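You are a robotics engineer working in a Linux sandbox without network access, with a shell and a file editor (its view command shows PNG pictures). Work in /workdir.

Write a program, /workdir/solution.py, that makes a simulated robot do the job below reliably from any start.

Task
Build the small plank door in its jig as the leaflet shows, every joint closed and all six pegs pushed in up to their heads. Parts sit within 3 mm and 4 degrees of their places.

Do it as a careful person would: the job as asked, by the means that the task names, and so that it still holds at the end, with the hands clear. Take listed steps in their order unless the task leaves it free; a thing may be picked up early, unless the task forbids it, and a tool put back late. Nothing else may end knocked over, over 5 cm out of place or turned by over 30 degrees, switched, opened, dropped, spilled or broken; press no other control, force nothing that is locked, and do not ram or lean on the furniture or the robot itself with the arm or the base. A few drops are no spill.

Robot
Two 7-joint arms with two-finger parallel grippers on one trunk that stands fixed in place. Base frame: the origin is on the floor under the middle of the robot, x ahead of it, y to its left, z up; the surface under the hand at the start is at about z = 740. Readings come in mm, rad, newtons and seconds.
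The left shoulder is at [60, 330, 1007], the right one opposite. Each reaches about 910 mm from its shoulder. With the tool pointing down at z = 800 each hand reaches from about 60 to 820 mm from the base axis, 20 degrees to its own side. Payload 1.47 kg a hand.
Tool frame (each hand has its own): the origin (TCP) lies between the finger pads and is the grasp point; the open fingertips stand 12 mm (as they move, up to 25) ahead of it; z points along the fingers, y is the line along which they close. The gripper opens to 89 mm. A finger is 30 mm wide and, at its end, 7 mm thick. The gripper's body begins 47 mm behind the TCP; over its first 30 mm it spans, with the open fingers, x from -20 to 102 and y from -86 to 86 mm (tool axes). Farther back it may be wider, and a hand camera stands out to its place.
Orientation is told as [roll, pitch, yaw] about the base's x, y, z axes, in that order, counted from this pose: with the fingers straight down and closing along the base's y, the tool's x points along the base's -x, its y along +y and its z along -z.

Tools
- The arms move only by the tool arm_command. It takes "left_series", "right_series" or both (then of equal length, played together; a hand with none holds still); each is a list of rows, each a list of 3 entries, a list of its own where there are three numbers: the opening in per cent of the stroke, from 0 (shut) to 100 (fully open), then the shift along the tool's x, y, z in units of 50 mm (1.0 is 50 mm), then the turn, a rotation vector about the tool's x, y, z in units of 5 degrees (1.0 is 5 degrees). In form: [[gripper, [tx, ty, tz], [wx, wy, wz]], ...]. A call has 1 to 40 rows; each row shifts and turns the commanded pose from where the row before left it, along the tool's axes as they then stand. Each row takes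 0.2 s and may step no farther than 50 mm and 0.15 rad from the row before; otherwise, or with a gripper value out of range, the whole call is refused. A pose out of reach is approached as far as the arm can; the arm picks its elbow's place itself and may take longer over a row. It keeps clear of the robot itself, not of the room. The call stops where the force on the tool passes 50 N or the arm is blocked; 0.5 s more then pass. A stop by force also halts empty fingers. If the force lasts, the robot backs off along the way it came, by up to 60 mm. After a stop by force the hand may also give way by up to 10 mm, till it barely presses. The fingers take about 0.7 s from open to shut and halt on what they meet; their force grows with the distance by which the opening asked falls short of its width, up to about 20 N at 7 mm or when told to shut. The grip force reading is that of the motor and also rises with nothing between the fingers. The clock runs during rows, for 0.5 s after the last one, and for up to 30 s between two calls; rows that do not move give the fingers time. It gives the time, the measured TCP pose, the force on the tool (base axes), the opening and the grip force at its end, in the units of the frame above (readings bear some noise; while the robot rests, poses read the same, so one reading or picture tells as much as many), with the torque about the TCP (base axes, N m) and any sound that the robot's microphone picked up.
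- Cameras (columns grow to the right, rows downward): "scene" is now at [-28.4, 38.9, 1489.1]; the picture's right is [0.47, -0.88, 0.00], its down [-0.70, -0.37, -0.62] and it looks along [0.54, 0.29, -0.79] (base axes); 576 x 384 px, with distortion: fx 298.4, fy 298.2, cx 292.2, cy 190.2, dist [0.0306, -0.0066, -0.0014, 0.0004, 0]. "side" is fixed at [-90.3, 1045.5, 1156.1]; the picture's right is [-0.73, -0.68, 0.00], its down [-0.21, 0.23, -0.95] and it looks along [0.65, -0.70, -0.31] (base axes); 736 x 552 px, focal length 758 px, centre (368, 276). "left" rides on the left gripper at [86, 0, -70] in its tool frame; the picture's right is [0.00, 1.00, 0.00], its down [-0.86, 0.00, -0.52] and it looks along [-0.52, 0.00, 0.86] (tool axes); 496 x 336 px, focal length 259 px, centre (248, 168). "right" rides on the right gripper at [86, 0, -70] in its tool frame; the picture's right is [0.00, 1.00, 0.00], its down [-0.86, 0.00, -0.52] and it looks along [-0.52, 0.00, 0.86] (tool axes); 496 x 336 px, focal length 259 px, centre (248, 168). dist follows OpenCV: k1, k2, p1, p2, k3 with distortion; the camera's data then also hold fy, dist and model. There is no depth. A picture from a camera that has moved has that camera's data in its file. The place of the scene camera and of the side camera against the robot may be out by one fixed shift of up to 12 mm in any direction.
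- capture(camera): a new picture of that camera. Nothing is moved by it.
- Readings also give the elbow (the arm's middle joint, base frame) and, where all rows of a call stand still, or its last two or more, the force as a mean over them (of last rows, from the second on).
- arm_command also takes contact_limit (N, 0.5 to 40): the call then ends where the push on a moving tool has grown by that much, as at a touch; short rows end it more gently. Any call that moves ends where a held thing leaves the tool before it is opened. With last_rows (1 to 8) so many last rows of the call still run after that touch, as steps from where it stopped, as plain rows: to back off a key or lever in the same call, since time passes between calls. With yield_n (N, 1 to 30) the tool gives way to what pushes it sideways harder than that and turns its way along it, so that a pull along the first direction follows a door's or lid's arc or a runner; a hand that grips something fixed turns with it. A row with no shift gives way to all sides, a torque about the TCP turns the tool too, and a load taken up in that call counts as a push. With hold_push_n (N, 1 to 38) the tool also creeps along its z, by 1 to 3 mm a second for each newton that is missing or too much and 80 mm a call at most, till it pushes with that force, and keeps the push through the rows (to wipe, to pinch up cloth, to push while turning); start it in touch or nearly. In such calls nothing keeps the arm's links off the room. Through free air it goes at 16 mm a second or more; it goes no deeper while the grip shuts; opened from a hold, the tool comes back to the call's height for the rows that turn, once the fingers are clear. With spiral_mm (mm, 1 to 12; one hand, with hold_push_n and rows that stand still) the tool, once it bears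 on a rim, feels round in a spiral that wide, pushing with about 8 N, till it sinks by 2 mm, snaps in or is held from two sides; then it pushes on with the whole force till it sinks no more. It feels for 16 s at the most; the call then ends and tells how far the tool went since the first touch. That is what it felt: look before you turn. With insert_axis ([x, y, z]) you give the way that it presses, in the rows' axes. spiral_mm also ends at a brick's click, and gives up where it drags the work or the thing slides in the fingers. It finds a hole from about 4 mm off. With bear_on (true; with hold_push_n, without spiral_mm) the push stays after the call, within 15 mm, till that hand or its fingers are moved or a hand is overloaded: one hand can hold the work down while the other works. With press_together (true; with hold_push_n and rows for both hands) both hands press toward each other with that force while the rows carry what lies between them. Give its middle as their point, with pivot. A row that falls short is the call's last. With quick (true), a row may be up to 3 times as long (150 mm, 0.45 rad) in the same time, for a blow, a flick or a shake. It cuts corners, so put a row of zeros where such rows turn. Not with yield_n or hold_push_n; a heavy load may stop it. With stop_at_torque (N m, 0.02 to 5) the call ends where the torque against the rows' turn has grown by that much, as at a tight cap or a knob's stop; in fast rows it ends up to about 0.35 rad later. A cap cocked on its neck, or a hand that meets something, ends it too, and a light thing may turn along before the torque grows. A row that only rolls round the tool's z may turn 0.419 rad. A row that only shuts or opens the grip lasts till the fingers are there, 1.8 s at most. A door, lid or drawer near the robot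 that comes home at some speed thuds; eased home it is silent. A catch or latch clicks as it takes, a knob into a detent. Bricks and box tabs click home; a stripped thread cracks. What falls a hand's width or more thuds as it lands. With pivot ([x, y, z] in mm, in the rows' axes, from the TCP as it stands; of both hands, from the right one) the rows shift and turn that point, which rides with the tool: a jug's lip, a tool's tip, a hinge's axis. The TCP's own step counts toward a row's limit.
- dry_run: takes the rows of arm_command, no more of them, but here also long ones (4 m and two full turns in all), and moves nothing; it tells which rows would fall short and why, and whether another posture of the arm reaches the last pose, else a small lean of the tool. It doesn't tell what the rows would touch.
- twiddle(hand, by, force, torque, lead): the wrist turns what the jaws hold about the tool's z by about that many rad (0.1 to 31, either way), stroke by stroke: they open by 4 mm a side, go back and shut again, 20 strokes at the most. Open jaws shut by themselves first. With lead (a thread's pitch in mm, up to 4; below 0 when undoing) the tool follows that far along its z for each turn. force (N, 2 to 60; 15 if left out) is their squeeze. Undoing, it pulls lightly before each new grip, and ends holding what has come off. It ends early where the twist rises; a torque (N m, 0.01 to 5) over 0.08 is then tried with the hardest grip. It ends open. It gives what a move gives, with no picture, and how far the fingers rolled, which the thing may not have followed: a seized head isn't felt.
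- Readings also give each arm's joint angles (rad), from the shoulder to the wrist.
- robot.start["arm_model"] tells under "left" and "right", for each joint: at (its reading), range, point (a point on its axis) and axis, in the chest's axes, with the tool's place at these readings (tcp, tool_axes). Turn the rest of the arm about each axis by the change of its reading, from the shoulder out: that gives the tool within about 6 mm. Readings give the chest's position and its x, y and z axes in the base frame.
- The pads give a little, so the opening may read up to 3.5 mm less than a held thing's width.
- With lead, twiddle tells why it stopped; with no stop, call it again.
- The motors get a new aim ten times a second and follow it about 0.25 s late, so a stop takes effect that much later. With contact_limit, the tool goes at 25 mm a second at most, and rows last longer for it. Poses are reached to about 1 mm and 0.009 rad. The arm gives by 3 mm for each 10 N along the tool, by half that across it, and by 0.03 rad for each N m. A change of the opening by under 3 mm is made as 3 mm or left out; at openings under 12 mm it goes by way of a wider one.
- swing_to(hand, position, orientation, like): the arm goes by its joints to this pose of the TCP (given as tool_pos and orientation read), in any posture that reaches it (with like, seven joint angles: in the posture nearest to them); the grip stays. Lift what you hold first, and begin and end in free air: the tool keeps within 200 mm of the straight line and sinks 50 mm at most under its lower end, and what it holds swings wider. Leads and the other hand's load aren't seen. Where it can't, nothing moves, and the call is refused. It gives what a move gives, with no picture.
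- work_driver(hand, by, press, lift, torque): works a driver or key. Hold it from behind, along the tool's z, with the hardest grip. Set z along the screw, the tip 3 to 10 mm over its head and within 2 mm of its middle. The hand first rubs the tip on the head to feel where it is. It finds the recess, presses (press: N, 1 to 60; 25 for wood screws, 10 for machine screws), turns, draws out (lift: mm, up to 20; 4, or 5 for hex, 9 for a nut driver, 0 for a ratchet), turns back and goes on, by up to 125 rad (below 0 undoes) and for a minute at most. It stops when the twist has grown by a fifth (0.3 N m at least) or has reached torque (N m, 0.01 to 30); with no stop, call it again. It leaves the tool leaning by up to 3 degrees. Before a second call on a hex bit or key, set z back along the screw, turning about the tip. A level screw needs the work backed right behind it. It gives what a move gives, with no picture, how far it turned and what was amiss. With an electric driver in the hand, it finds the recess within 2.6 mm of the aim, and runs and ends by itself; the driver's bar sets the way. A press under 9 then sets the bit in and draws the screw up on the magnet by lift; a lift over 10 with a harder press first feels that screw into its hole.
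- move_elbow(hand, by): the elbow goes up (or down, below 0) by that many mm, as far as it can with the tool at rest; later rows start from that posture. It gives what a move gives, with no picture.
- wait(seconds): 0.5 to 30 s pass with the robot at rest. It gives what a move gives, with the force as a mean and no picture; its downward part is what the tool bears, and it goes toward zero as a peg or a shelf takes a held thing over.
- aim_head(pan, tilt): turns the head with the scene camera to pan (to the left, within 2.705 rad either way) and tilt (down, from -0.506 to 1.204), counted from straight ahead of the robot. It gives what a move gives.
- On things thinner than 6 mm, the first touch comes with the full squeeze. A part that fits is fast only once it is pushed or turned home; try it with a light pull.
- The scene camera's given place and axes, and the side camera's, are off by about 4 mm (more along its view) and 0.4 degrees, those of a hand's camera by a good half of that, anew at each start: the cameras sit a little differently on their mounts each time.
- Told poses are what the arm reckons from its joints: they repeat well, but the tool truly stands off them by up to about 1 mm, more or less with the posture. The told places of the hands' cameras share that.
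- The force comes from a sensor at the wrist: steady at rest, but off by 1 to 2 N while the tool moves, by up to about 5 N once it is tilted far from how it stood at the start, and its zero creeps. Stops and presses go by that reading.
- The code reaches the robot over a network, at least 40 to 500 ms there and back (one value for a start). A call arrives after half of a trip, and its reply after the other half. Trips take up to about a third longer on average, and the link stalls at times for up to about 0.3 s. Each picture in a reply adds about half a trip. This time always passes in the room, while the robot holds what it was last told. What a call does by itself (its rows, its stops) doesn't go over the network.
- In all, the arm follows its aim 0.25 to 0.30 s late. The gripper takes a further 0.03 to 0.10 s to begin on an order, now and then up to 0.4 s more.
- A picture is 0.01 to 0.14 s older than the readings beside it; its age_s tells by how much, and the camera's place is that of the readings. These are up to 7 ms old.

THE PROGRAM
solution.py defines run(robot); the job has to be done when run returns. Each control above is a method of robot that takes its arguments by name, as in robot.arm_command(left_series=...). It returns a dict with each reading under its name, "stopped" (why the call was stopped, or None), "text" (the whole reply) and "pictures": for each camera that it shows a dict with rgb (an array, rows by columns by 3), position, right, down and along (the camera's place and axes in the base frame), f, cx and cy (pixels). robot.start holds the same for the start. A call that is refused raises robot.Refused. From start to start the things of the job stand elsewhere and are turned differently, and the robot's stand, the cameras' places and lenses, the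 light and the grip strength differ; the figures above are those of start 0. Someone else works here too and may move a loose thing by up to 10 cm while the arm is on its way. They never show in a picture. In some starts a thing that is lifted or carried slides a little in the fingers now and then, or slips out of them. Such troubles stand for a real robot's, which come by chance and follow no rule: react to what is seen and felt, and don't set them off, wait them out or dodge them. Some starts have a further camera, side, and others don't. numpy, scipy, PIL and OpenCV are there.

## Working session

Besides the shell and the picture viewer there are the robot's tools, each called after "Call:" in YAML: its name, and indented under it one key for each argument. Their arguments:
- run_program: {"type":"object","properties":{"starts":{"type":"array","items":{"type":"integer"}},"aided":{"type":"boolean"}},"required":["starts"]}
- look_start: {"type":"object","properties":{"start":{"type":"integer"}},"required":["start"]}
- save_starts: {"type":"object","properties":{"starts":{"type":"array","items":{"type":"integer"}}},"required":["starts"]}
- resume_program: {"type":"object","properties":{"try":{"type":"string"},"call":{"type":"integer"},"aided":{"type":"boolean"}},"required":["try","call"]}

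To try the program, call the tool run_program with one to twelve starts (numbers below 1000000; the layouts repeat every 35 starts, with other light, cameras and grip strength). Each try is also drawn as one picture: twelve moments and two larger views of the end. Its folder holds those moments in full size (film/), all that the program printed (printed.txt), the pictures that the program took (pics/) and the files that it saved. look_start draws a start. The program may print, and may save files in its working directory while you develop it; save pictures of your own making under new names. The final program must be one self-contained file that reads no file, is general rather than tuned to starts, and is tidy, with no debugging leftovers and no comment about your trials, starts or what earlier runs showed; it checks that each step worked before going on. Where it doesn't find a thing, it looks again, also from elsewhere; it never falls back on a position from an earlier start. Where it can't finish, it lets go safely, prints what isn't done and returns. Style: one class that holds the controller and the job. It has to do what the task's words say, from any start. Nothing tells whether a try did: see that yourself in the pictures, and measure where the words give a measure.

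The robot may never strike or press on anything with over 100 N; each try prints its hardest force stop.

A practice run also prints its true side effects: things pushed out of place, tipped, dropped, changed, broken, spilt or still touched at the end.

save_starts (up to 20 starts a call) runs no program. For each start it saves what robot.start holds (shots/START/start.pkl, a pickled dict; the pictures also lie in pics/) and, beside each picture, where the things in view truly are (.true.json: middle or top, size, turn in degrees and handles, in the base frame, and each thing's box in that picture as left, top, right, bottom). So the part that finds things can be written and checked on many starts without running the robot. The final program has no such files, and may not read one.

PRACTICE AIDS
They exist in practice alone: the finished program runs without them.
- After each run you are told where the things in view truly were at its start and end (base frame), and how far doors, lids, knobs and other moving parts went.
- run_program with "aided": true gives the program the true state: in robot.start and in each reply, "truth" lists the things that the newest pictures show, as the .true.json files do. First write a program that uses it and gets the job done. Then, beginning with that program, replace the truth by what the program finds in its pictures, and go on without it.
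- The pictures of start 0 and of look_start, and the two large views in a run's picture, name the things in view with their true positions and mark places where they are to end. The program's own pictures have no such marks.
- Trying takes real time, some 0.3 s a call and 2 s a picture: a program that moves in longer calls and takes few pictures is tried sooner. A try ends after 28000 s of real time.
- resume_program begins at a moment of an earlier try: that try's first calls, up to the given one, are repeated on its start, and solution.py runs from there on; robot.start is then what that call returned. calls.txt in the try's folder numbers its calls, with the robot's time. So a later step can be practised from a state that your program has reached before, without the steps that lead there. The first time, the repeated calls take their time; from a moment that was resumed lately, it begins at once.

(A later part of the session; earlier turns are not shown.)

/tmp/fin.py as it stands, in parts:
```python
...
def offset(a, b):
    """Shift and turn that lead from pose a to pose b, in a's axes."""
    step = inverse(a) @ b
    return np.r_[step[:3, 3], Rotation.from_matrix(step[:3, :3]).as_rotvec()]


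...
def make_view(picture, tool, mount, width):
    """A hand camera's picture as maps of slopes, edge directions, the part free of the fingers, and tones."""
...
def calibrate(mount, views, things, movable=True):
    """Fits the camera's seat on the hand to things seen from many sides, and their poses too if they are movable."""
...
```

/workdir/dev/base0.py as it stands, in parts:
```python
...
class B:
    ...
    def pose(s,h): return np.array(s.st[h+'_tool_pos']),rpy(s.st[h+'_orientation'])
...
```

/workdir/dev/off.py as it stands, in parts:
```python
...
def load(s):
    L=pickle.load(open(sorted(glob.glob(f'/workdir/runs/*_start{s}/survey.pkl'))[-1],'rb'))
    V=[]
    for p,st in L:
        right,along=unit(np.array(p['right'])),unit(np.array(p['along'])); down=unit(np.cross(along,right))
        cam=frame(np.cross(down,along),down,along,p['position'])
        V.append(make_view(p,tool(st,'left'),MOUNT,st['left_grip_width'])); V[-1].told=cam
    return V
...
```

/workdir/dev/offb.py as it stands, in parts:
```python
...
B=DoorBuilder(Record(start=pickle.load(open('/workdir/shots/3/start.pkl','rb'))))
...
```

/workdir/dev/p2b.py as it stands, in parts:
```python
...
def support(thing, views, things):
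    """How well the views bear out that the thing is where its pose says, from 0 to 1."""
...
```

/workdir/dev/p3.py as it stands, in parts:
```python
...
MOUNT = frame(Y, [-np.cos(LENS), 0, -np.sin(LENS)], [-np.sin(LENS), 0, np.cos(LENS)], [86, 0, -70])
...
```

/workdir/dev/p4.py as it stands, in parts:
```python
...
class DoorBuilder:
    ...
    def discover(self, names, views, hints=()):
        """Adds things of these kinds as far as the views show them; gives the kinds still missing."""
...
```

```bash
cd /workdir; for r in runs/021_*; do echo $r $(grep -E "find (jig|stand|peg block|full)" $r/log.txt | head -9 | sed -E 's/.* ([0-9.]+) [0-9.]+ \[.*/\1/'); done; cat dev/p2.py dev/p2b.py
```

```text
runs/021_start44 0.52 0.53 0.53 0.50 0.74 0.77 0.68 0.61 0.72
runs/021_start45 0.60 0.63 0.57 0.52 0.76 0.76 0.67 0.65 0.71
runs/021_start49 0.37 0.48 0.36 0.33 0.74 0.75 0.61 0.61 0.69
runs/021_start50 0.70 0.60 0.61 0.59 0.75 0.64 0.67 0.65 0.71
runs/021_start52 0.51 0.60 0.51 0.45 0.71 0.74 0.62 0.61 0.67
runs/021_start53 0.46 0.41 0.51 0.46 0.64 0.59 0.64 0.60 0.64
runs/021_start55 0.53 0.45 0.44 0.37 0.77 0.68 0.63 0.49 0.71
runs/021_start57 0.62 0.65 0.59 0.57 0.73 0.75 0.66 0.67 0.72
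runs/021_start61 0.55 0.50 0.51 0.50 0.77 0.78 0.71 0.67 0.72
runs/021_start68 0.32 0.31 0.38 0.35 0.71 0.62 0.67 0.64 0.71
runs/021_start70 0.46 0.40 0.41 0.42 0.72 0.75 0.64 0.61 0.67
runs/021_start74 0.36 0.42 0.38 0.36 0.63 0.58 0.52 0.42 0.53
# ---------------------------------------------------------------- pictures

MAP_SCALE = 25000
FREE, WOOD, RED = range(3)          # the layers of a view's tones; only pegs are red


def make_view(picture, tool, mount, width):
    """A hand camera's picture as maps of slopes, edge directions, the part free of the fingers, and tones."""
    rgb = cv2.GaussianBlur(picture["rgb"].astype(np.float32), (0, 0), 0.6)
    grey = rgb.mean(2)
    view = Record(pose=mount, tool=tool, focal=picture["f"], rgb=picture["rgb"],
                  centre=np.float32([picture["cx"], picture["cy"]]) - 0.5, size=grey.shape[::-1])
    free = np.ones(grey.shape, np.float32)
    for (low, high), side in product(hand_boxes(width)[:4], SIDES):
        corners = block(*zip(np.maximum(low - 2, (-99, width / 2 - 1.5, -60)), high + 2)) * (1, side, 1)
        cv2.fillConvexPoly(free, cv2.convexHull(project(view, corners)[0].astype(np.int32)), 0)
    warmth = cv2.GaussianBlur(np.log((rgb[..., 0] + 8) / (rgb[..., 2] + 8)), (0, 0), 0.8)
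    lit = (grey > 0.7 * np.median(grey)) & (rgb.max(2) < 250) & (free > 0)
    cast = float(np.percentile(warmth[lit], 20)) if lit.any() else 0.0
    tint = cv2.GaussianBlur(rgb[..., 0] - float(np.exp(cast)) * rgb[..., 2], (0, 0), 0.5)
    level = cv2.GaussianBlur(grey, (0, 0), 3) + 20
    slopes = cv2.merge([cv2.Sobel(c, cv2.CV_32F, dx, 1 - dx, scale=1 / 8) for dx in (1, 0) for c in (grey, tint)])
    dx, dy = slopes[..., :2], slopes[..., 2:]
    weight = free / (np.square(slopes).sum(2) + (0.035 * level) ** 2)
    grain = [(dx * dx - dy * dy).sum(2) * weight, 2 * (dx * dy).sum(2) * weight, free]
    wood = np.maximum((warmth - cast - 0.08) / 0.1 + 3 * np.maximum(grey / level - 1, 0), 0.8 * (rgb[..., 0] > 240))
    red = cv2.GaussianBlur(np.log(rgb + 10) @ np.float32((1, -1.4, 0.4)), (0, 0), 1.2)
    tones = [free * np.clip(tone, 0, 1) for tone in (1, wood, (red - np.median(red) - 0.06) / 0.04)]
    view.slopes, view.level, view.grain, view.tones = (
        (m * MAP_SCALE).astype(np.int16) for m in (slopes / 255, level / 255, np.dstack(grain), np.dstack(tones)))
    view.pose = tool @ mount
    return view


def project(view, points):
    """Pixels of points, and whether they lie in the picture."""
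    pose = view.pose.astype(points.dtype)
    local = (points - pose[:3, 3]) @ pose[:3, :3]
    pixels = local[..., :2] * (view.focal / np.maximum(local[..., 2:], 1)) + view.centre
    return pixels, (local[..., 2] > 12) & (np.abs(pixels[..., 0] - view.size[0] / 2) < view.size[0] / 2 - 4) & (
        np.abs(pixels[..., 1] - view.size[1] / 2) < view.size[1] / 2 - 4)


def sample(image, pixels):
    flat = pixels.reshape(-1, 2).astype(np.float32)
    grid = np.zeros((len(flat) // 512 + 1, 512, 2), np.float32)
    grid.reshape(-1, 2)[:len(flat)] = flat
    values = cv2.remap(image, grid, None, cv2.INTER_LINEAR).reshape(-1, *image.shape[2:])
    return values[:len(flat)].reshape(pixels.shape[:-1] + image.shape[2:]) / np.float32(MAP_SCALE)


def in_sight(view, points, things, own=None):
    pixels, seen = project(view, points)
    seen &= sample(view.tones, pixels)[:, FREE] > 0.5
    for thing in [*things, *([own] if own and all(t is not own for t in things) else [])]:
        if seen.any():
            back = inverse(thing.pose)
            seen[seen] = ~hides(thing.solid, apply(back, view.pose[:3, 3]), apply(back, points[seen]),
                                0.05 if thing is own else 0.5)
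    return seen


def visible_edges(view, thing, things):
    """The thing's outline and sharp creases as far as the view shows them."""
    edges = thing.solid.edges
    sight = unit(apply(inverse(thing.pose), view.pose[:3, 3]) - edges[:, :3])
    a, b = (edges[:, 6:9] * sight).sum(1), (edges[:, 9:12] * sight).sum(1)
    hollow = edges[:, 12] > 0.65
    keep = hollow | ((np.maximum(a, b) > 0.12) & ((edges[:, 12] < 0.35) | (a * b < 0)))
    edges = edges[keep & (np.abs((edges[:, 3:6] * sight).sum(1)) < 0.95)]
    return edges[in_sight(view, apply(thing.pose, edges[:, :3]), things, thing)]


def match_edges(view, pose, edges, reach):
    """For each model edge point: how far the picture's edge lies beside it, and how that moves with the pose."""
    relative = inverse(view.pose) @ pose
    local, along = apply(relative, edges[:, :3]), edges[:, 3:6] @ relative[:3, :3].T
    depth = np.maximum(local[:, 2:], 1)
    ray = local[:, :2] / depth
    tangent = unit(along[:, :2] - ray * along[:, 2:])
    normal = tangent[:, ::-1] * (1, -1)
    pixels = ray * view.focal + view.centre
    steps = np.arange(-np.ceil(reach) - 1, np.ceil(reach) + 2)
    stride = np.maximum(0.6 * view.focal / depth, 1)        # close to the lens, pixels are finer than the model
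    slopes = sample(view.slopes, pixels[:, None] + steps[:, None] * (stride * normal)[:, None])
    across, lengthwise = (norm(slopes[..., :2] * d[:, None, :1] + slopes[..., 2:] * d[:, None, 1:], axis=2)
                          for d in (normal, tangent))
    before, here, after = across[:, :-2], across[:, 1:-1], across[:, 2:]
    contrast = here / (sample(view.level, pixels)[:, None] + 0.004)
    peak = (here >= before) & (here > after) & (here > 1.8 * lengthwise[:, 1:-1]) & (contrast > 0.012)
    gap = steps[1:-1] + np.clip(0.5 * (after - before) / np.maximum(2 * here - before - after, 1e-8), -0.5, 0.5)
    strength = peak * contrast / (contrast + 0.03)
    best = np.arange(len(edges)), (strength * np.exp(-(gap / reach) ** 2)).argmax(1)
    pull = np.c_[normal, -(normal * ray).sum(1)] * view.focal / (depth * stride)
    own_pull = pull @ relative[:3, :3]
    return Record(gap=gap[best], strength=strength[best],
                  by_thing=np.c_[own_pull, np.cross(edges[:, :3], own_pull)],
                  by_camera=-np.c_[pull, np.cross(local, pull)])


def match_weights(match, reach):
    return 0.5 * match.strength / (1 + (match.gap / (0.35 * reach)) ** 2) ** 2


def refine(thing, views, things, spread, reaches, expected=None):
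    """Moves the thing's pose onto its edges in the views; spread is the doubt along and about its axes."""
    first, stiffness = thing.pose if expected is None else expected, 1 / np.square(np.maximum(spread, 1e-5))
    for stage, reach in enumerate(reaches):
        if stage % 2 == 0:
            seen = [(v, e) for v in views for e in [visible_edges(v, thing, things)] if len(e) > 3]
        for _ in range(2):
            matrix, vector = np.diag(stiffness), stiffness * offset(thing.pose, first)
            for view, edges in seen:
                match = match_edges(view, thing.pose, edges, reach)
                weighted = match.by_thing.T * match_weights(match, reach)
                matrix += weighted @ match.by_thing
                vector += weighted @ match.gap
            thing.pose = nudge(thing.pose, np.linalg.solve(matrix, vector))
    return thing


def calibrate(mount, views, things, movable=True):
    """Fits the camera's seat on the hand to things seen from many sides, and their poses too if they are movable."""
    stiffness = np.outer([1] + [1 if movable else 1e9] * len(things), (0.02, 0.02, 0.02, 100, 100, 100)).ravel()
    seen = [(v, i, e) for v in views for i, t in enumerate(things) for e in [visible_edges(v, t, things)] if len(e) > 3]
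    for reach in np.r_[np.geomspace(24, 3, 20), np.geomspace(16, 1.5, 20)]:
        matrix, vector = np.diag(stiffness), np.zeros(len(stiffness))
        for view, i, edges in seen:
            match = match_edges(view, things[i].pose, edges, reach)
            jacobian, index = np.c_[match.by_camera, match.by_thing], np.r_[0:6, 6 * i + 6:6 * i + 12]
            weighted = jacobian.T * match_weights(match, reach)
            matrix[np.ix_(index, index)] += weighted @ jacobian
            vector[index] += weighted @ match.gap
        steps = np.linalg.solve(matrix, vector).reshape(-1, 6)
        mount = nudge(mount, steps[0])
        for thing, step in zip(things, steps[1:]):
            thing.pose = nudge(thing.pose, step)
        for view in views:
            view.pose = view.tool @ mount
    return mount


# ---------------------------------------------------------------- finding things

def picture_lines(view):
    """Straight edges in a picture, as pairs of pixels."""
    if not hasattr(view, "lines"):
        red, blue = (view.rgb[..., c].astype(np.float32) for c in (0, 2))
        detector, lines = cv2.createLineSegmentDetector(), []
        for layer in (1.8 * red - 0.9 * blue, blue):
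            found = detector.detect(np.clip(layer * 135 / max(np.median(layer), 30), 0, 255).astype(np.uint8))[0]
            lines += [] if found is None else list(found.reshape(-1, 2, 2))
        view.lines = distinct_lines(np.array(lines, float).reshape(-1, 2, 2), 22, 3)[0]
    return view.lines


def distinct_lines(lines, shortest, tolerance):
    """Drops short lines and repeats of earlier ones; gives the rest and how often each came."""
    lines = lines[norm(lines[:, 1] - lines[:, 0], axis=1) > shortest]
    flat = lines.reshape(-1, 2 * lines.shape[2])
    tree = cKDTree(np.r_[flat, lines[:, ::-1].reshape(flat.shape)])
    counts, taken = np.zeros(len(lines), int), np.zeros(len(lines), bool)
    for i, near in enumerate(tree.query_ball_point(flat, tolerance * 1.4)):
        if not taken[i]:
            counts[i] = len(near)
            taken[np.array(near) % len(lines)] = True
    return lines[counts > 0], counts[counts > 0]


def space_lines(views, lowest, highest):
    """Lifts each picture's lines to the heights at which the other views show an edge as well."""
    share, levels, result = np.linspace(0.06, 0.94, 7), 100, []
    first, last = (g.ravel() for g in np.meshgrid(*[np.arange(levels)] * 2))
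    slanted = np.rint(first[:, None] + (last - first)[:, None] * share).astype(int) + levels * np.arange(len(share))
    for view in views:
        eye, lines = view.pose[:3, 3], picture_lines(view)
        rays = np.concatenate([(lines - view.centre) / view.focal, np.ones((len(lines), 2, 1))], 2) @ view.pose[:3, :3].T
        rays /= np.maximum(-rays[..., 2:], 1e-3)
        rays = rays[(norm(rays, axis=2).max(1) < 2) & in_sight(view, eye + rays.mean(1) * (eye[2] - lowest), [])]
        drops = 1 / np.linspace(1 / (eye[2] - lowest), 1 / max(eye[2] - highest, 0.45 * (eye[2] - lowest)), levels)
        along = rays[:, 1] - rays[:, 0]
        spots = ((rays[:, :1] + along[:, None] * share[:, None])[:, :, None] * drops[:, None]).astype(np.float32)
        votes, voters = np.zeros(spots.shape[:-1], np.float32), np.zeros(spots.shape[:-1], np.float32)
        for other in sorted(views, key=lambda v: norm(v.pose[:3, 3] - eye))[1:9]:
            pixels, inside = project(other, eye + spots)
            normal = unit(pixels[:, -1:] - pixels[:, :1])[..., ::-1].astype(np.float32) * np.float32((1, -1))
            grain = sample(other.grain, pixels)
            double = normal[..., 0] ** 2 - normal[..., 1] ** 2, 2 * normal[..., 0] * normal[..., 1]
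            votes += inside * np.maximum(grain[..., 0] * double[0] + grain[..., 1] * double[1], 0)
            voters += inside * grain[..., 2]
        support = (votes / (voters + 1.5)).reshape(len(rays), len(share) * levels)
        totals = sum(support[:, column] for column in slanted.T) / len(share)
        for ray, total in zip(rays, totals):
            best = total.argmax()
            if total[best] > 0.2:
                result.append((total[best], eye + ray * drops[[first[best], last[best]], None]))
    result.sort(key=lambda r: -r[0])
    return distinct_lines(np.array([r[1] for r in result]).reshape(-1, 2, 3), 20, 3)[0]


def tone_share(views, points, tone=WOOD):
    """Share of the views that show this tone where the points would be."""
    total = np.zeros(points.shape, np.float32)
    for view in views:
        pixels, inside = project(view, points)
        total += inside[..., None] * sample(view.tones, pixels)
    return (total[..., tone] + 0.35) / (total[..., FREE] + 0.5)


def guesses(solid, lines, table):
    """Poses that lay a long edge of the solid on one of the lines and leave it near the table."""
    lines = np.r_[lines, lines[:, ::-1]]
    lengths, along = norm(lines[:, 1] - lines[:, 0], axis=1), unit(lines[:, 1] - lines[:, 0])
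    side = unit(np.cross(Z, along))
    bases = np.tile(np.eye(4), (len(lines), 1, 1))
    bases[:, :3] = np.stack([along, side, np.cross(along, side), lines[:, 0]], 2)
    rolls = np.array([turn(X * a) for a in np.radians(np.arange(0, 360, 90 if solid.fixed else 10))])
    poses = [np.empty((0, 4, 4))]
    for box, (x, y), flip in product(solid.boxes, permutations(np.eye(3), 2), FLIPS if solid.fixed else FLIPS[:1]):
        spin = frame(x, y, np.cross(x, y), np.zeros(3)) @ flip
        corners = apply(spin, box)
        length = np.ptp(corners[:, 0])
        if length > 0.45 * np.ptp(box, axis=0).max() or length > 80:
            fitting = bases[(lengths < length + 8) & (lengths > 0.3 * length)]
            laid = (fitting[:, None] @ (rolls @ shift(-corners.min(0)) @ spin)).reshape(-1, 4, 4)
            if solid.fixed:
                poses.append(laid[(laid[:, 2, 2] > 0.995) & (np.abs(laid[:, 2, 3] - table) < 7)])
            else:
                lowest = (laid[:, 2, :3] @ np.vstack(solid.pieces).T).min(1) + laid[:, 2, 3] - table
                poses.append(laid[(lowest > -7) & (lowest < 90)])
    poses = np.concatenate(poses)
    if solid.fixed:
        return np.array([shift(*p[:2, 3], table) @ turn(Z * heading(p[:, 0])) for p in poses]).reshape(-1, 4, 4)
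    return poses


def rough_scores(solid, poses, views):
    """For many poses: how well the solid's main edges follow edges in the views."""
    edges = solid.edges[solid.edges[:, 12] < 0.4]
    edges = edges[np.linspace(0, len(edges) - 1, 70).astype(int)].astype(np.float32)
    spins, origins = poses[:, :3, :3].transpose(0, 2, 1).astype(np.float32), poses[:, None, :3, 3].astype(np.float32)
    points, along = edges[:, :3] @ spins + origins, edges[:, 3:6] @ spins
    votes, voters = np.zeros(len(poses)), np.zeros(len(poses))
    for view in views:
        near = np.flatnonzero(project(view, origins[:, 0])[1])
        sight = (view.pose[:3, 3] - origins[near]) @ poses[near, :3, :3] - edges[:, :3]
        facing = np.maximum((sight * edges[:, 6:9]).sum(2), (sight * edges[:, 9:12]).sum(2)) > 0
        pixels, inside = project(view, points[near])
        tangent = unit(project(view, points[near] + along[near])[0] - pixels)
        grain = sample(view.grain, pixels) * (facing & inside)[..., None]
        votes[near] += np.maximum(grain[..., 0] * (tangent[..., 1] ** 2 - tangent[..., 0] ** 2)
                                  - 2 * grain[..., 1] * tangent[..., 0] * tangent[..., 1], 0).sum(1)
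        voters[near] += grain[..., 2].sum(1)
    return votes / (voters + 40)


def support(thing, views, things):
    """How well the views bear out that the thing is where its pose says, from 0 to 1."""
    hits, count, tones, peg = 0, 0, np.zeros(3), thing.solid.name == "peg"
    inner = apply(thing.pose, thing.solid.inner)
    for view in views:
        edges = visible_edges(view, thing, things)
        if len(edges) > 3:
            match = match_edges(view, thing.pose, edges, 1.5)
            hits += (np.minimum(2 * match.strength, 1) * np.exp(-(match.gap / 1.2) ** 2)).sum()
            count += len(edges)
            pixels, inside = project(view, inner)
            tones += sample(view.tones, pixels[in_sight(view, inner, things) if peg else inside]).sum(0)
    share = (tones[RED if peg else WOOD] + 1) / (tones[FREE] * thing.solid.wooden + 1)
    return (hits + 0.35 * peg * (count - hits)) / (count + 10) * min(1.1 * share, 1) ** min(len(views) - 1 + 2 * peg, 3)


def depth_among(things, points):
    """How far points lie inside any of the things; below zero outside."""
    depths = [depth_in(t.solid, apply(inverse(t.pose), points.reshape(-1, 3))) for t in things]
    return np.max([np.full(points.size // 3, -1e3), *depths], axis=0).reshape(points.shape[:-1])


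def overlap(thing, things):
    """The share of the thing that would reach into the others."""
    return (depth_among([t for t in things if t is not thing], apply(thing.pose, thing.solid.core)) > 1.5).mean()


def spread_of(solid):
    return np.array((6, 6, 0.3, 0.001, 0.001, 0.05) if solid.fixed else (6, 6, 6, 0.1, 0.1, 0.1))


def best_fit(solid, poses, views, things, spread, reaches=(4, 2.5, 1.5), expected=None):
    """Refines each of the poses; gives the support and pose of the best."""
    fits = [refine(Record(solid=solid, pose=pose), views, things, spread, reaches, expected) for pose in poses]
    rated = [(support(fit, views, things) * (overlap(fit, things) < 0.03), fit.pose) for fit in fits]
    return max(rated, key=lambda r: r[0], default=(0, None))


def find(solid, lines, views, things, table):
    """The support and pose of the best place for one more thing of this kind among the known ones."""
    spots = lines[:, :1] + (lines[:, 1:] - lines[:, :1]) * np.linspace(0.1, 0.9, 5)[:, None]
    fresh = (tone_share(views, spots).mean(1) >= 0.3 * solid.wooden) & (depth_among(things, spots).min(1) < -1)
    poses = guesses(solid, lines[fresh], table)
    for count, least in ((8, 0.7), (48, 0.85)):
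        probes = solid.inner[np.linspace(0, len(solid.inner) - 1, count).astype(int)]
        probes = probes @ poses[:, :3, :3].transpose(0, 2, 1) + poses[:, None, :3, 3]
        keep = tone_share(views, probes.astype(np.float32)).mean(1) >= least * solid.wooden
        poses = poses[keep][(depth_among(things, probes[keep]) > 0).sum(1) < 3]
    scores, starts = rough_scores(solid, poses, views), []
    corners = block(*zip(solid.low, solid.high)) @ poses[:, :3, :3].transpose(0, 2, 1) + poses[:, None, :3, 3]
    marks = np.sort(corners @ turn((0.3, 0.3, 0.3))[:3, :3], axis=1).reshape(-1, 24)
    while len(starts) < 12 and (scores > 0).any():
        starts.append(poses[scores.argmax()])
        scores[np.abs(marks - marks[scores.argmax()]).max(1) < 8] = 0
    score, pose = best_fit(solid, starts, views, things, spread_of(solid))
    return best_fit(solid, [pose @ f for f in solid.doubts], views, things, spread_of(solid)) if score else (0, None)


def find_peg(solid, views, things, table):
    """The support and pose of the best place for one more peg, found by its red tone."""
    spots = [np.empty((0, 3))]
    for view in views:
        _, _, stats, centres = cv2.connectedComponentsWithStats((view.tones[..., RED] > MAP_SCALE / 2).astype(np.uint8))
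        centres = centres[1:][stats[1:, cv2.CC_STAT_AREA] > 25]
        rays = np.c_[(centres - view.centre) / view.focal, np.ones(len(centres))] @ view.pose[:3, :3].T
        drops = view.pose[2, 3] - table - np.arange(4, 250, 3)
        spots += [view.pose[:3, 3] + np.outer(drops, ray / -ray[2]) for ray in rays if ray[2] < -0.3]
    spots = np.vstack(spots)
    for names, least in ((("peg", "leaflet"), 10), ({t.solid.name for t in things}, 1)):
        spots = spots[depth_among([t for t in things if t.solid.name in names], spots) < -least]
    scores, starts = tone_share(views, spots, RED) - 0.55 + 1e-4 * (table - spots[:, 2]), []
    scores[sum(project(view, spots)[1] * 1 for view in views) < 3] = 0
    turns = [turn(Z * a) @ turn(Y * b) for a, b in product(np.arange(12) * np.pi / 6, (0, 0.6, -0.6))]
    while len(starts) < 100 and (scores > 0).any():
        spot = spots[scores.argmax()]
        starts += [shift(spot) @ spin @ shift(3, 0, 0) for spin in (*turns, turn(-Y * np.pi / 2))]
        scores[norm(spots - spot, axis=1) < 30] = 0
    return best_fit(solid, starts, views, things, np.array((6, 6, 6, 0.2, 0.2, 0.4)), (7, 4, 2.5, 1.5))


def groove_contrast(rail, views, things):
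    """How much plainer the views show a dark groove where the end rail's pose has it than on its other side."""
    others, contrasts = [t for t in things if t is not rail], []
    for side in SIDES:
        points = apply(rail.pose, block(np.linspace(-8, 8, 9), [20.3 * side], np.linspace(-50, 50, 21)))
        total, count = 0.12, 1
        for view in views:
            seen = in_sight(view, points, others).reshape(9, -1).all(0)
            facing = unit(view.pose[:3, 3] - points.mean(0)) @ rail.pose[:3, 1] * side
            if facing > 0.25 and seen.any():
                red = sample(view.rgb, project(view, points)[0])[:, 0] * MAP_SCALE
                shade = np.log(red + 10).reshape(9, -1)[:, seen].mean(1)
                valley = max(min(shade[:k + 1].max(), shade[k:].max()) - shade[k] for k in range(1, 8))
                total, count = total + valley * facing * seen.sum(), count + facing * seen.sum()
        contrasts.append(total / count)
    LOG("  groove", np.array(contrasts))
    return contrasts[1] - contrasts[0]
```

```bash
cd /workdir/dev; cat offb.py; cat dbg.py | head -80; ls
```

```text
from off import *
for f in ('dbg','p4'): exec(compile(open(f'/workdir/dev/{f}.py').read(),f'/workdir/dev/{f}.py','exec'))
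def LOG(*a): print(*a)
import off; off.LOG=LOG
B=DoorBuilder(Record(start=pickle.load(open('/workdir/shots/3/start.pkl','rb'))))
def setup(f):
    B.things=things_of(pickle.load(open(f,'rb')),B.solids); B.hand=B.hands[0]
    for t in B.things:
        t.tries=t.evidence=0
        if t.solid.fixed and t.pose[0,0]<0: t.pose=t.pose@FLIPS[3]
    B.unpack()
def desc(p): return 'None' if p is None else DESC(p)


import pickle, time, os, json, traceback
np.set_printoptions(suppress=True, linewidth=200, precision=2)
T0 = time.time()
CONF = json.load(open("/workdir/dev/conf.json"))
CALLS = [0]
def LOG(*a):
    with open("log.txt", "a") as f: print("%5.0f" % (time.time() - T0), *[x[:90] if isinstance(x, str) and x.startswith("the ") else x for x in a], file=f)
    if time.time() - T0 > CONF["limit"]:
        raise SystemExit("watchdog")
NV = [0]
def KEEP(self, picture):
    h = self.hand
    with open("views.pkl", "ab") as f:
        pickle.dump(dict(png=cv2.imencode(".png", picture["rgb"])[1], f=picture["f"], cx=picture["cx"], cy=picture["cy"], tool=h.pose, mount=h.mount, width=h.width, hand=h.name,
                         things=[(t.solid.name, t.pose.copy()) for t in self.things]), f)
    LOG("   view", NV[0]); NV[0] += 1
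def FORCE(hand, reply): hand.force, hand.torque = np.array(reply[hand.name + "_wrist_force"]), np.array(reply[hand.name + "_wrist_torque"])
def SAVE(self, name):
    pickle.dump([(t.solid.name, t.pose) for t in self.things], open(name, "wb"))
class PICK(pickle.Pickler):
    def persistent_id(self, o): return o.name if isinstance(o, Record) and hasattr(o, "pieces") else None
def CHECKPOINT(self):
    with open("state_%d.pkl" % CALLS[0], "wb") as f: PICK(f).dump({k: v for k, v in vars(self).items() if k not in ("robot", "solids", "views")})
    LOG("CHECKPOINT", CALLS[0], "view", NV[0])
def UNPICK(self, path):
    u = pickle.Unpickler.__new__(type("U", (pickle.Unpickler,), dict(persistent_load=lambda s, n: self.solids[n]))); u.__init__(open(path, "rb"))
    vars(self).update(u.load())
def RESUME(self):
    if not CONF.get("resume"): return False
    run, call = CONF["resume"]
    UNPICK(self, "/workdir/runs/%s/state_%d.pkl" % (run, call)); CALLS[0] = call
    self.read(self.robot.start)
    return True
class PROXY:
    def __init__(self, robot):
        self.r, self.Refused, self.start = robot, robot.Refused, dict(robot.start)
        if "arm_model" not in self.start: self.start["arm_model"] = pickle.load(open("/workdir/shots/3/start.pkl", "rb"))["arm_model"]
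    def __getattr__(self, name):
        def call(**k):
            CALLS[0] += 1
            if CALLS[0] > 2500 or time.time() - T0 > CONF["limit"]: raise SystemExit("watchdog")
            r = getattr(self.r, name)(**k)
            odd = [l for l in r["text"].splitlines() if not l.startswith(("left_", "right_", "time", "chest", "head pan", "left joints allow", "right joints allow"))]
            if odd and name != "capture" and CONF.get("text"): LOG("   text", " | ".join(odd)[:300])
            if r.get("sound"): LOG("  SOUND", r["sound"])
            return r
        return call
def DESC(p): return '%s at %s -> %s cost %.1f ease %.2f w %g/%g pick %s home %s short %d grip %s n%d'%(p.part.solid.name,p.part.pose[:3,3].round(),p.place.pose[:3,3].round(),p.cost,p.ease,p.take.width,p.take.opening,np.degrees(tool_angles(p.take.pose)).round(),np.degrees(tool_angles(p.home)).round(),p.short,(p.home[:3,3]-p.place.pose[:3,3]).round(),len(p.path))


base0.py
build.sh
c1.py
c2.py
conf.json
dbg.py
e1.py
e2.py
e3.py
e4.py
e5.py
ed.py
final.py
fitdims.py
lg.sh
meas.py
meas2.py
off.py
offb.py
p1.py
p2.py
p2b.py
p2b_019.py
p3.py
p3_017.py
p3b.py
p4.py
p4_015.py
p4_017.py
p4_018.py
p4_019.py
p4_020.py
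p4_old.py
r1.py
r2.py
r3.py
sh2.py
show.py
sm.py
t1.py
t10.py
t11.py
t12.py
t13.py
t14.py
t15.py
t16.py
t17.py
t18.py
t19.py
t2.py
t20.py
t21.py
t22.py
t23.py
t24.py
t25.py
t26.py
t27.py
t28.py
t29.py
t3.py
t30.py
t31.py
t32.py
t33.py
t4.py
t5.py
t6.py
t7.py
t8.py
t9.py
```

```bash
cd /workdir/dev; cat off.py; cat sh2.py; cat > t34.py <<'E'
from offb import *
run=sys.argv[1]
raw=[]
with open(f'../runs/{run}/views.pkl','rb') as f:
    for i in range(20): raw.append(pickle.load(f))
views=[make_view(dict(rgb=cv2.imdecode(r['png'],1),f=r['f'],cx=r['cx'],cy=r['cy']),r['tool'],MOUNT,r['width']) for r in raw]
print('f',raw[0]['f'],raw[0]['cx'],raw[0]['cy'])
B.hand=B.hands[0]; hand=B.hand
fixtures=["jig", "stand", "peg block", "peg block"]
def rep():
    print('mount',offset(MOUNT,hand.mount)*(1,1,1,1e3,1e3,1e3))
    print('   ',[(t.solid.name[:5],t.pose[:3,3].round(1),round(support(t,views,B.things),2)) for t in B.things if t.solid.fixed])
for k in range(3):
    B.things=[]
    B.discover(fixtures,views)
    hand.mount=calibrate(hand.mount,views,B.things); rep()
E
time python3 t34.py 021_start74
```

```text
import os; os.environ['OPENBLAS_NUM_THREADS']='1'
import sys,glob,json; sys.path.insert(0,'/workdir'); from mont import mont
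for f in('p1','p3','p3b','p2','p2b','c1'): exec(compile(open(f'/workdir/dev/{f}.py').read(),f'/workdir/dev/{f}.py','exec'))
np.set_printoptions(suppress=True,linewidth=200,precision=2)
def load(s):
    L=pickle.load(open(sorted(glob.glob(f'/workdir/runs/*_start{s}/survey.pkl'))[-1],'rb'))
    V=[]
    for p,st in L:
        right,along=unit(np.array(p['right'])),unit(np.array(p['along'])); down=unit(np.cross(along,right))
        cam=frame(np.cross(down,along),down,along,p['position'])
        V.append(make_view(p,tool(st,'left'),MOUNT,st['left_grip_width'])); V[-1].told=cam
    return V
def draw(view,things,s=2,only=None):
    im=cv2.resize(view.rgb[...,::-1],None,fx=s,fy=s,interpolation=cv2.INTER_CUBIC)
    for t in only or things:
        e=visible_edges(view,t,things)
        for p in project(view,apply(t.pose,e[:,:3]))[0]: cv2.circle(im,tuple((((p+.5)*s-.5)*16).astype(int)),14,(0,0,255),-1,cv2.LINE_AA,4)
    return im
def top(lines,things=()):
    im=np.zeros((520,900,3),np.uint8); f=lambda p:(int((920-p[1])*.72*16),int((980-p[0])*.72*16))
    for t in things:
        for p in apply(t.pose,t.solid.edges[:,:3]): cv2.circle(im,f(p),12,(255,255,255),-1,cv2.LINE_AA,4)
    for l in lines:
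        c=cv2.applyColorMap(np.uint8([[np.clip((l[:,2].mean()-725)*2,0,255)]]),cv2.COLORMAP_TURBO)[0,0].tolist()
        cv2.line(im,f(l[0]),f(l[1]),c,1,cv2.LINE_AA,4)
    return im
def records(run):
    f=open(sorted(glob.glob(f'/workdir/runs/{run}/views.pkl'))[-1],'rb'); R=[]
    while 1:
        try: R.append(pickle.load(f))
        except Exception: return R
def view_of(r,mount=None):
    return make_view(dict(r,rgb=cv2.imdecode(r['png'],1)),r['tool'],r['mount'] if mount is None else mount,float(r['width']))
def things_of(L,S): return [Record(solid=S[k],pose=p,place=None) for k,p in L]
from off import *
# sh2.py cols scale run:idx[t|n] ...   t: tones
S=make_solids(); ims=[]; lab=[]; C={}
for a in sys.argv[3:]:
    run,i=a.split(':'); mode=i.lstrip('0123456789'); i=int(i[:len(i)-len(mode)])
    if '_' not in run: run='*_start'+run
    if run not in C: C[run]=records(run)
    R=C[run]; v=view_of(R[i]); T=things_of(R[i+('a' in mode)]['things'],S)
    ims.append(cv2.merge([np.uint8(v.tones[...,k]/MAP_SCALE*255*w) for k,w in ((0,.4),(1,1),(2,1))]) if 't' in mode else draw(v,[] if 'n' in mode else T,1)); lab.append(a)
    if float(sys.argv[2])>1: ims[-1]=cv2.resize(ims[-1],None,fx=float(sys.argv[2]),fy=float(sys.argv[2])) if 't' in mode else draw(v,[] if 'n' in mode else T,float(sys.argv[2]))
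mont(ims,int(sys.argv[1]),'/workdir/view/a.png',min(1,float(sys.argv[2])),lab)
f 259.0 248.0 168.0
  find jig 0.36 0.36 [670.78 338.96 740.16]
  find stand 0.44 0.44 [667.49 640.23 740.06]
  find peg block 0.38 0.38 [527.66  22.72 740.  ]
  find peg block 0.36 0.36 [526.99 640.59 740.06]
mount [-1.54  1.92  2.98 11.48  9.97 -6.  ]
    [('jig', array([672.5, 341.1, 737. ]), np.float64(0.65)), ('stand', array([673.1, 641.8, 736.7]), np.float64(0.63)), ('peg b', array([532. ,  21. , 737.5]), np.float64(0.47)), ('peg b', array([529.1, 641.4, 738.4]), np.float64(0.55))]
  find jig 0.63 0.63 [672.33 340.81 738.12]
  find stand 0.57 0.57 [672.69 641.37 739.87]
  find peg block 0.52 0.52 [529.08 641.23 739.9 ]
  find peg block 0.42 0.42 [527.98  23.1  740.05]
mount [-1.67  2.14  3.01 11.78 10.27 -5.99]
    [('jig', array([672.4, 341.1, 737.2]), np.float64(0.64)), ('stand', array([673.1, 641.6, 736.6]), np.float64(0.63)), ('peg b', array([529.1, 641.3, 738.6]), np.float64(0.54)), ('peg b', array([532.,  21., 738.]), np.float64(0.47))]
  find jig 0.63 0.63 [672.29 340.74 738.17]
  find stand 0.58 0.58 [672.69 641.3  739.91]
  find peg block 0.52 0.52 [529.08 641.18 739.91]
  find peg block 0.42 0.42 [528.09  23.04 740.03]
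mount [-1.69  2.13  3.   11.76 10.3  -5.99]
    [('jig', array([672.4, 341.1, 737.2]), np.float64(0.64)), ('stand', array([673.1, 641.6, 736.6]), np.float64(0.63)), ('peg b', array([529.1, 641.3, 738.6]), np.float64(0.54)), ('peg b', array([532.,  21., 738.]), np.float64(0.47))]
real	0m27.207s
user	0m27.013s
sys	0m0.328s
```

```bash
cd /workdir/dev; grep -E "find (jig|stand|peg block|full)" ../runs/021_start49/log.txt | sed -n 5,9p; python3 sh2.py 3 1 74:5 74:6 74:9 74:10 74:20 74:22; grep -E "track" ../runs/021_start74/log.txt | sed -n 1,40p | cut -c1-140
```

```text
  146   find jig 0.74 0.74 [671.89 240.16 739.11]
  154   find stand 0.75 0.75 [671.67 540.44 739.6 ]
  161   find peg block 0.61 0.61 [527.65 540.47 739.84]
  167   find peg block 0.61 0.61 [527.92 -79.64 739.7 ]
  185   find full rack 0.69 0.69 [671.98 -79.85 739.23]
  308   track stile 531 [0.87 0.75] [552.32 317.69 757.62] [ 0.11  0.99 -1.08 -0.07 -0.14 -0.14]
  308   track stile 399 [0.78 0.55] [450.64 359.43 758.83] [2.96 2.16 0.15 0.02 9.01 0.1 ]
  309   track middle rail 215 [0.58] [812.05 443.59 772.66] [ 3.51 -0.3  -1.44  1.3  -0.17 -2.3 ]
  309   track end rail unseen 138
  309   track board unseen 0
  309   track board unseen 0
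  309   track peg unseen 0
  316   track stile 199 [0.81] [549.54 317.3  757.64] [ 2.81 -0.04  0.04 -0.03  0.38  0.17]
  318   track stile 103 [0.65] [548.92 317.19 757.58] [ 0.63  0.01 -0.05  0.    0.05  0.04]
  324   track stile 92 [0.69] [549.56 318.5  831.13] [ 0.92 -1.03 -0.96 -0.25  0.18  0.32]
  327   track stile 92 [0.73] [672.29 341.2  841.78] [ 0.24 -0.3   0.15  0.08 -0.03  0.03]
  330   track stile 93 [0.72] [673.11 340.9  818.02] [ 0.08 -0.2   0.14  0.08 -0.05 -0.01]
  336   track stile 93 [0.72] [672.93 340.9  817.55] [ 0.05 -0.16  0.14  0.02 -0.03  0.01]
  341   track stile 93 [0.73] [670.6  340.67 817.85] [ 0.02 -0.13  0.1   0.01 -0.02  0.04]
  348   track stile 93 [0.73] [674.01 341.88 817.18] [ 0.02 -0.12  0.12 -0.09 -0.01  0.05]
  353   track stile 93 [0.72] [671.44 342.04 817.28] [ 0.01  0.01  0.   -0.05 -0.01  0.02]
  359   track stile 93 [0.72] [671.72 339.65 817.39] [ 0.   -0.    0.01 -0.03 -0.01  0.01]
  364   track stile 93 [0.74] [671.73 342.26 817.27] [ 0.02  0.04 -0.   -0.17  0.02  0.03]
  371   track stile 93 [0.72] [673.2  339.02 817.36] [ 0.02  0.03 -0.01 -0.07  0.02 -0.01]
  378   track stile 93 [0.71] [673.5  342.4  817.07] [ 0.    0.02  0.   -0.04  0.01 -0.  ]
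  386   track stile 93 [0.73] [671.37 339.39 818.04] [-0.01  0.07 -0.02 -0.08  0.02  0.04]
  393   track stile 93 [0.73] [669.91 341.02 817.31] [ 0.01 -0.09  0.08 -0.6   0.02 -0.  ]
  399   track stile 95 [0.75] [673.9  341.03 817.25] [ 0.01  0.    0.06 -0.19  0.02 -0.02]
  406   track stile 95 [0.75] [670.95 343.41 817.96] [ 0.    0.04  0.02 -0.13 -0.   -0.01]
  412   track stile 95 [0.74] [672.23 337.83 817.05] [-0.01  0.04 -0.01 -0.06  0.01  0.  ]
  416   track stile 95 [0.74] [668.9  344.45 805.91] [-0.    0.01  0.04 -0.09  0.01 -0.  ]
  433   track stile 517 [0.73 0.44 0.54 0.49 0.44] [667.8  343.65 793.21] [ 4.36 -2.66  5.7  -0.47  0.19  0.  ]
  455   track stile 529 [0.85 0.85 0.61 0.53 0.49] [671.56 341.92 789.88] [ 0.59 -0.94  2.37 -0.37 -0.26  0.05]
  477   track stile 520 [0.83 0.82 0.62 0.53 0.46] [671.63 341.92 788.89] [ 0.52 -0.94  1.39 -0.54 -0.32  0.12]
  498   track stile 657 [0.76 0.65] [671.64 340.56 786.93] [-0.02  1.38 -1.95  0.14  0.04 -0.22]
  498   track stile 220 [0.83 0.66] [449.1  360.69 756.93] [-1.52 -1.27  1.91 -0.2   0.38  0.13]
  499   track middle rail 184 [0.51 0.46] [811.85 443.56 771.03] [ 1.46 -0.49  0.57 -0.31 -2.06 -2.45]
  499   track end rail unseen 153
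  499   track board unseen 46
  499   track board unseen 38
  504   track stile 198 [0.56 0.52] [673.95 340.58 787.01] [-2.3  -0.03  0.09 -0.09 -0.31 -0.01]
  517   track stile 618 [0.78 0.65] [672.71 339.94 788.23] [1.24 0.64 1.21 0.06 1.31 0.14]
  517   track stile 286 [0.78 0.59] [450.47 360.06 759.05] [ 1.37  0.64 -2.11  0.2  -0.08  0.07]
  518   track middle rail 309 [0.54 0.45] [811.31 443.24 774.47] [-3.36  0.99 -0.06 -0.3   1.57 -0.71]
  518   track end rail unseen 167
```

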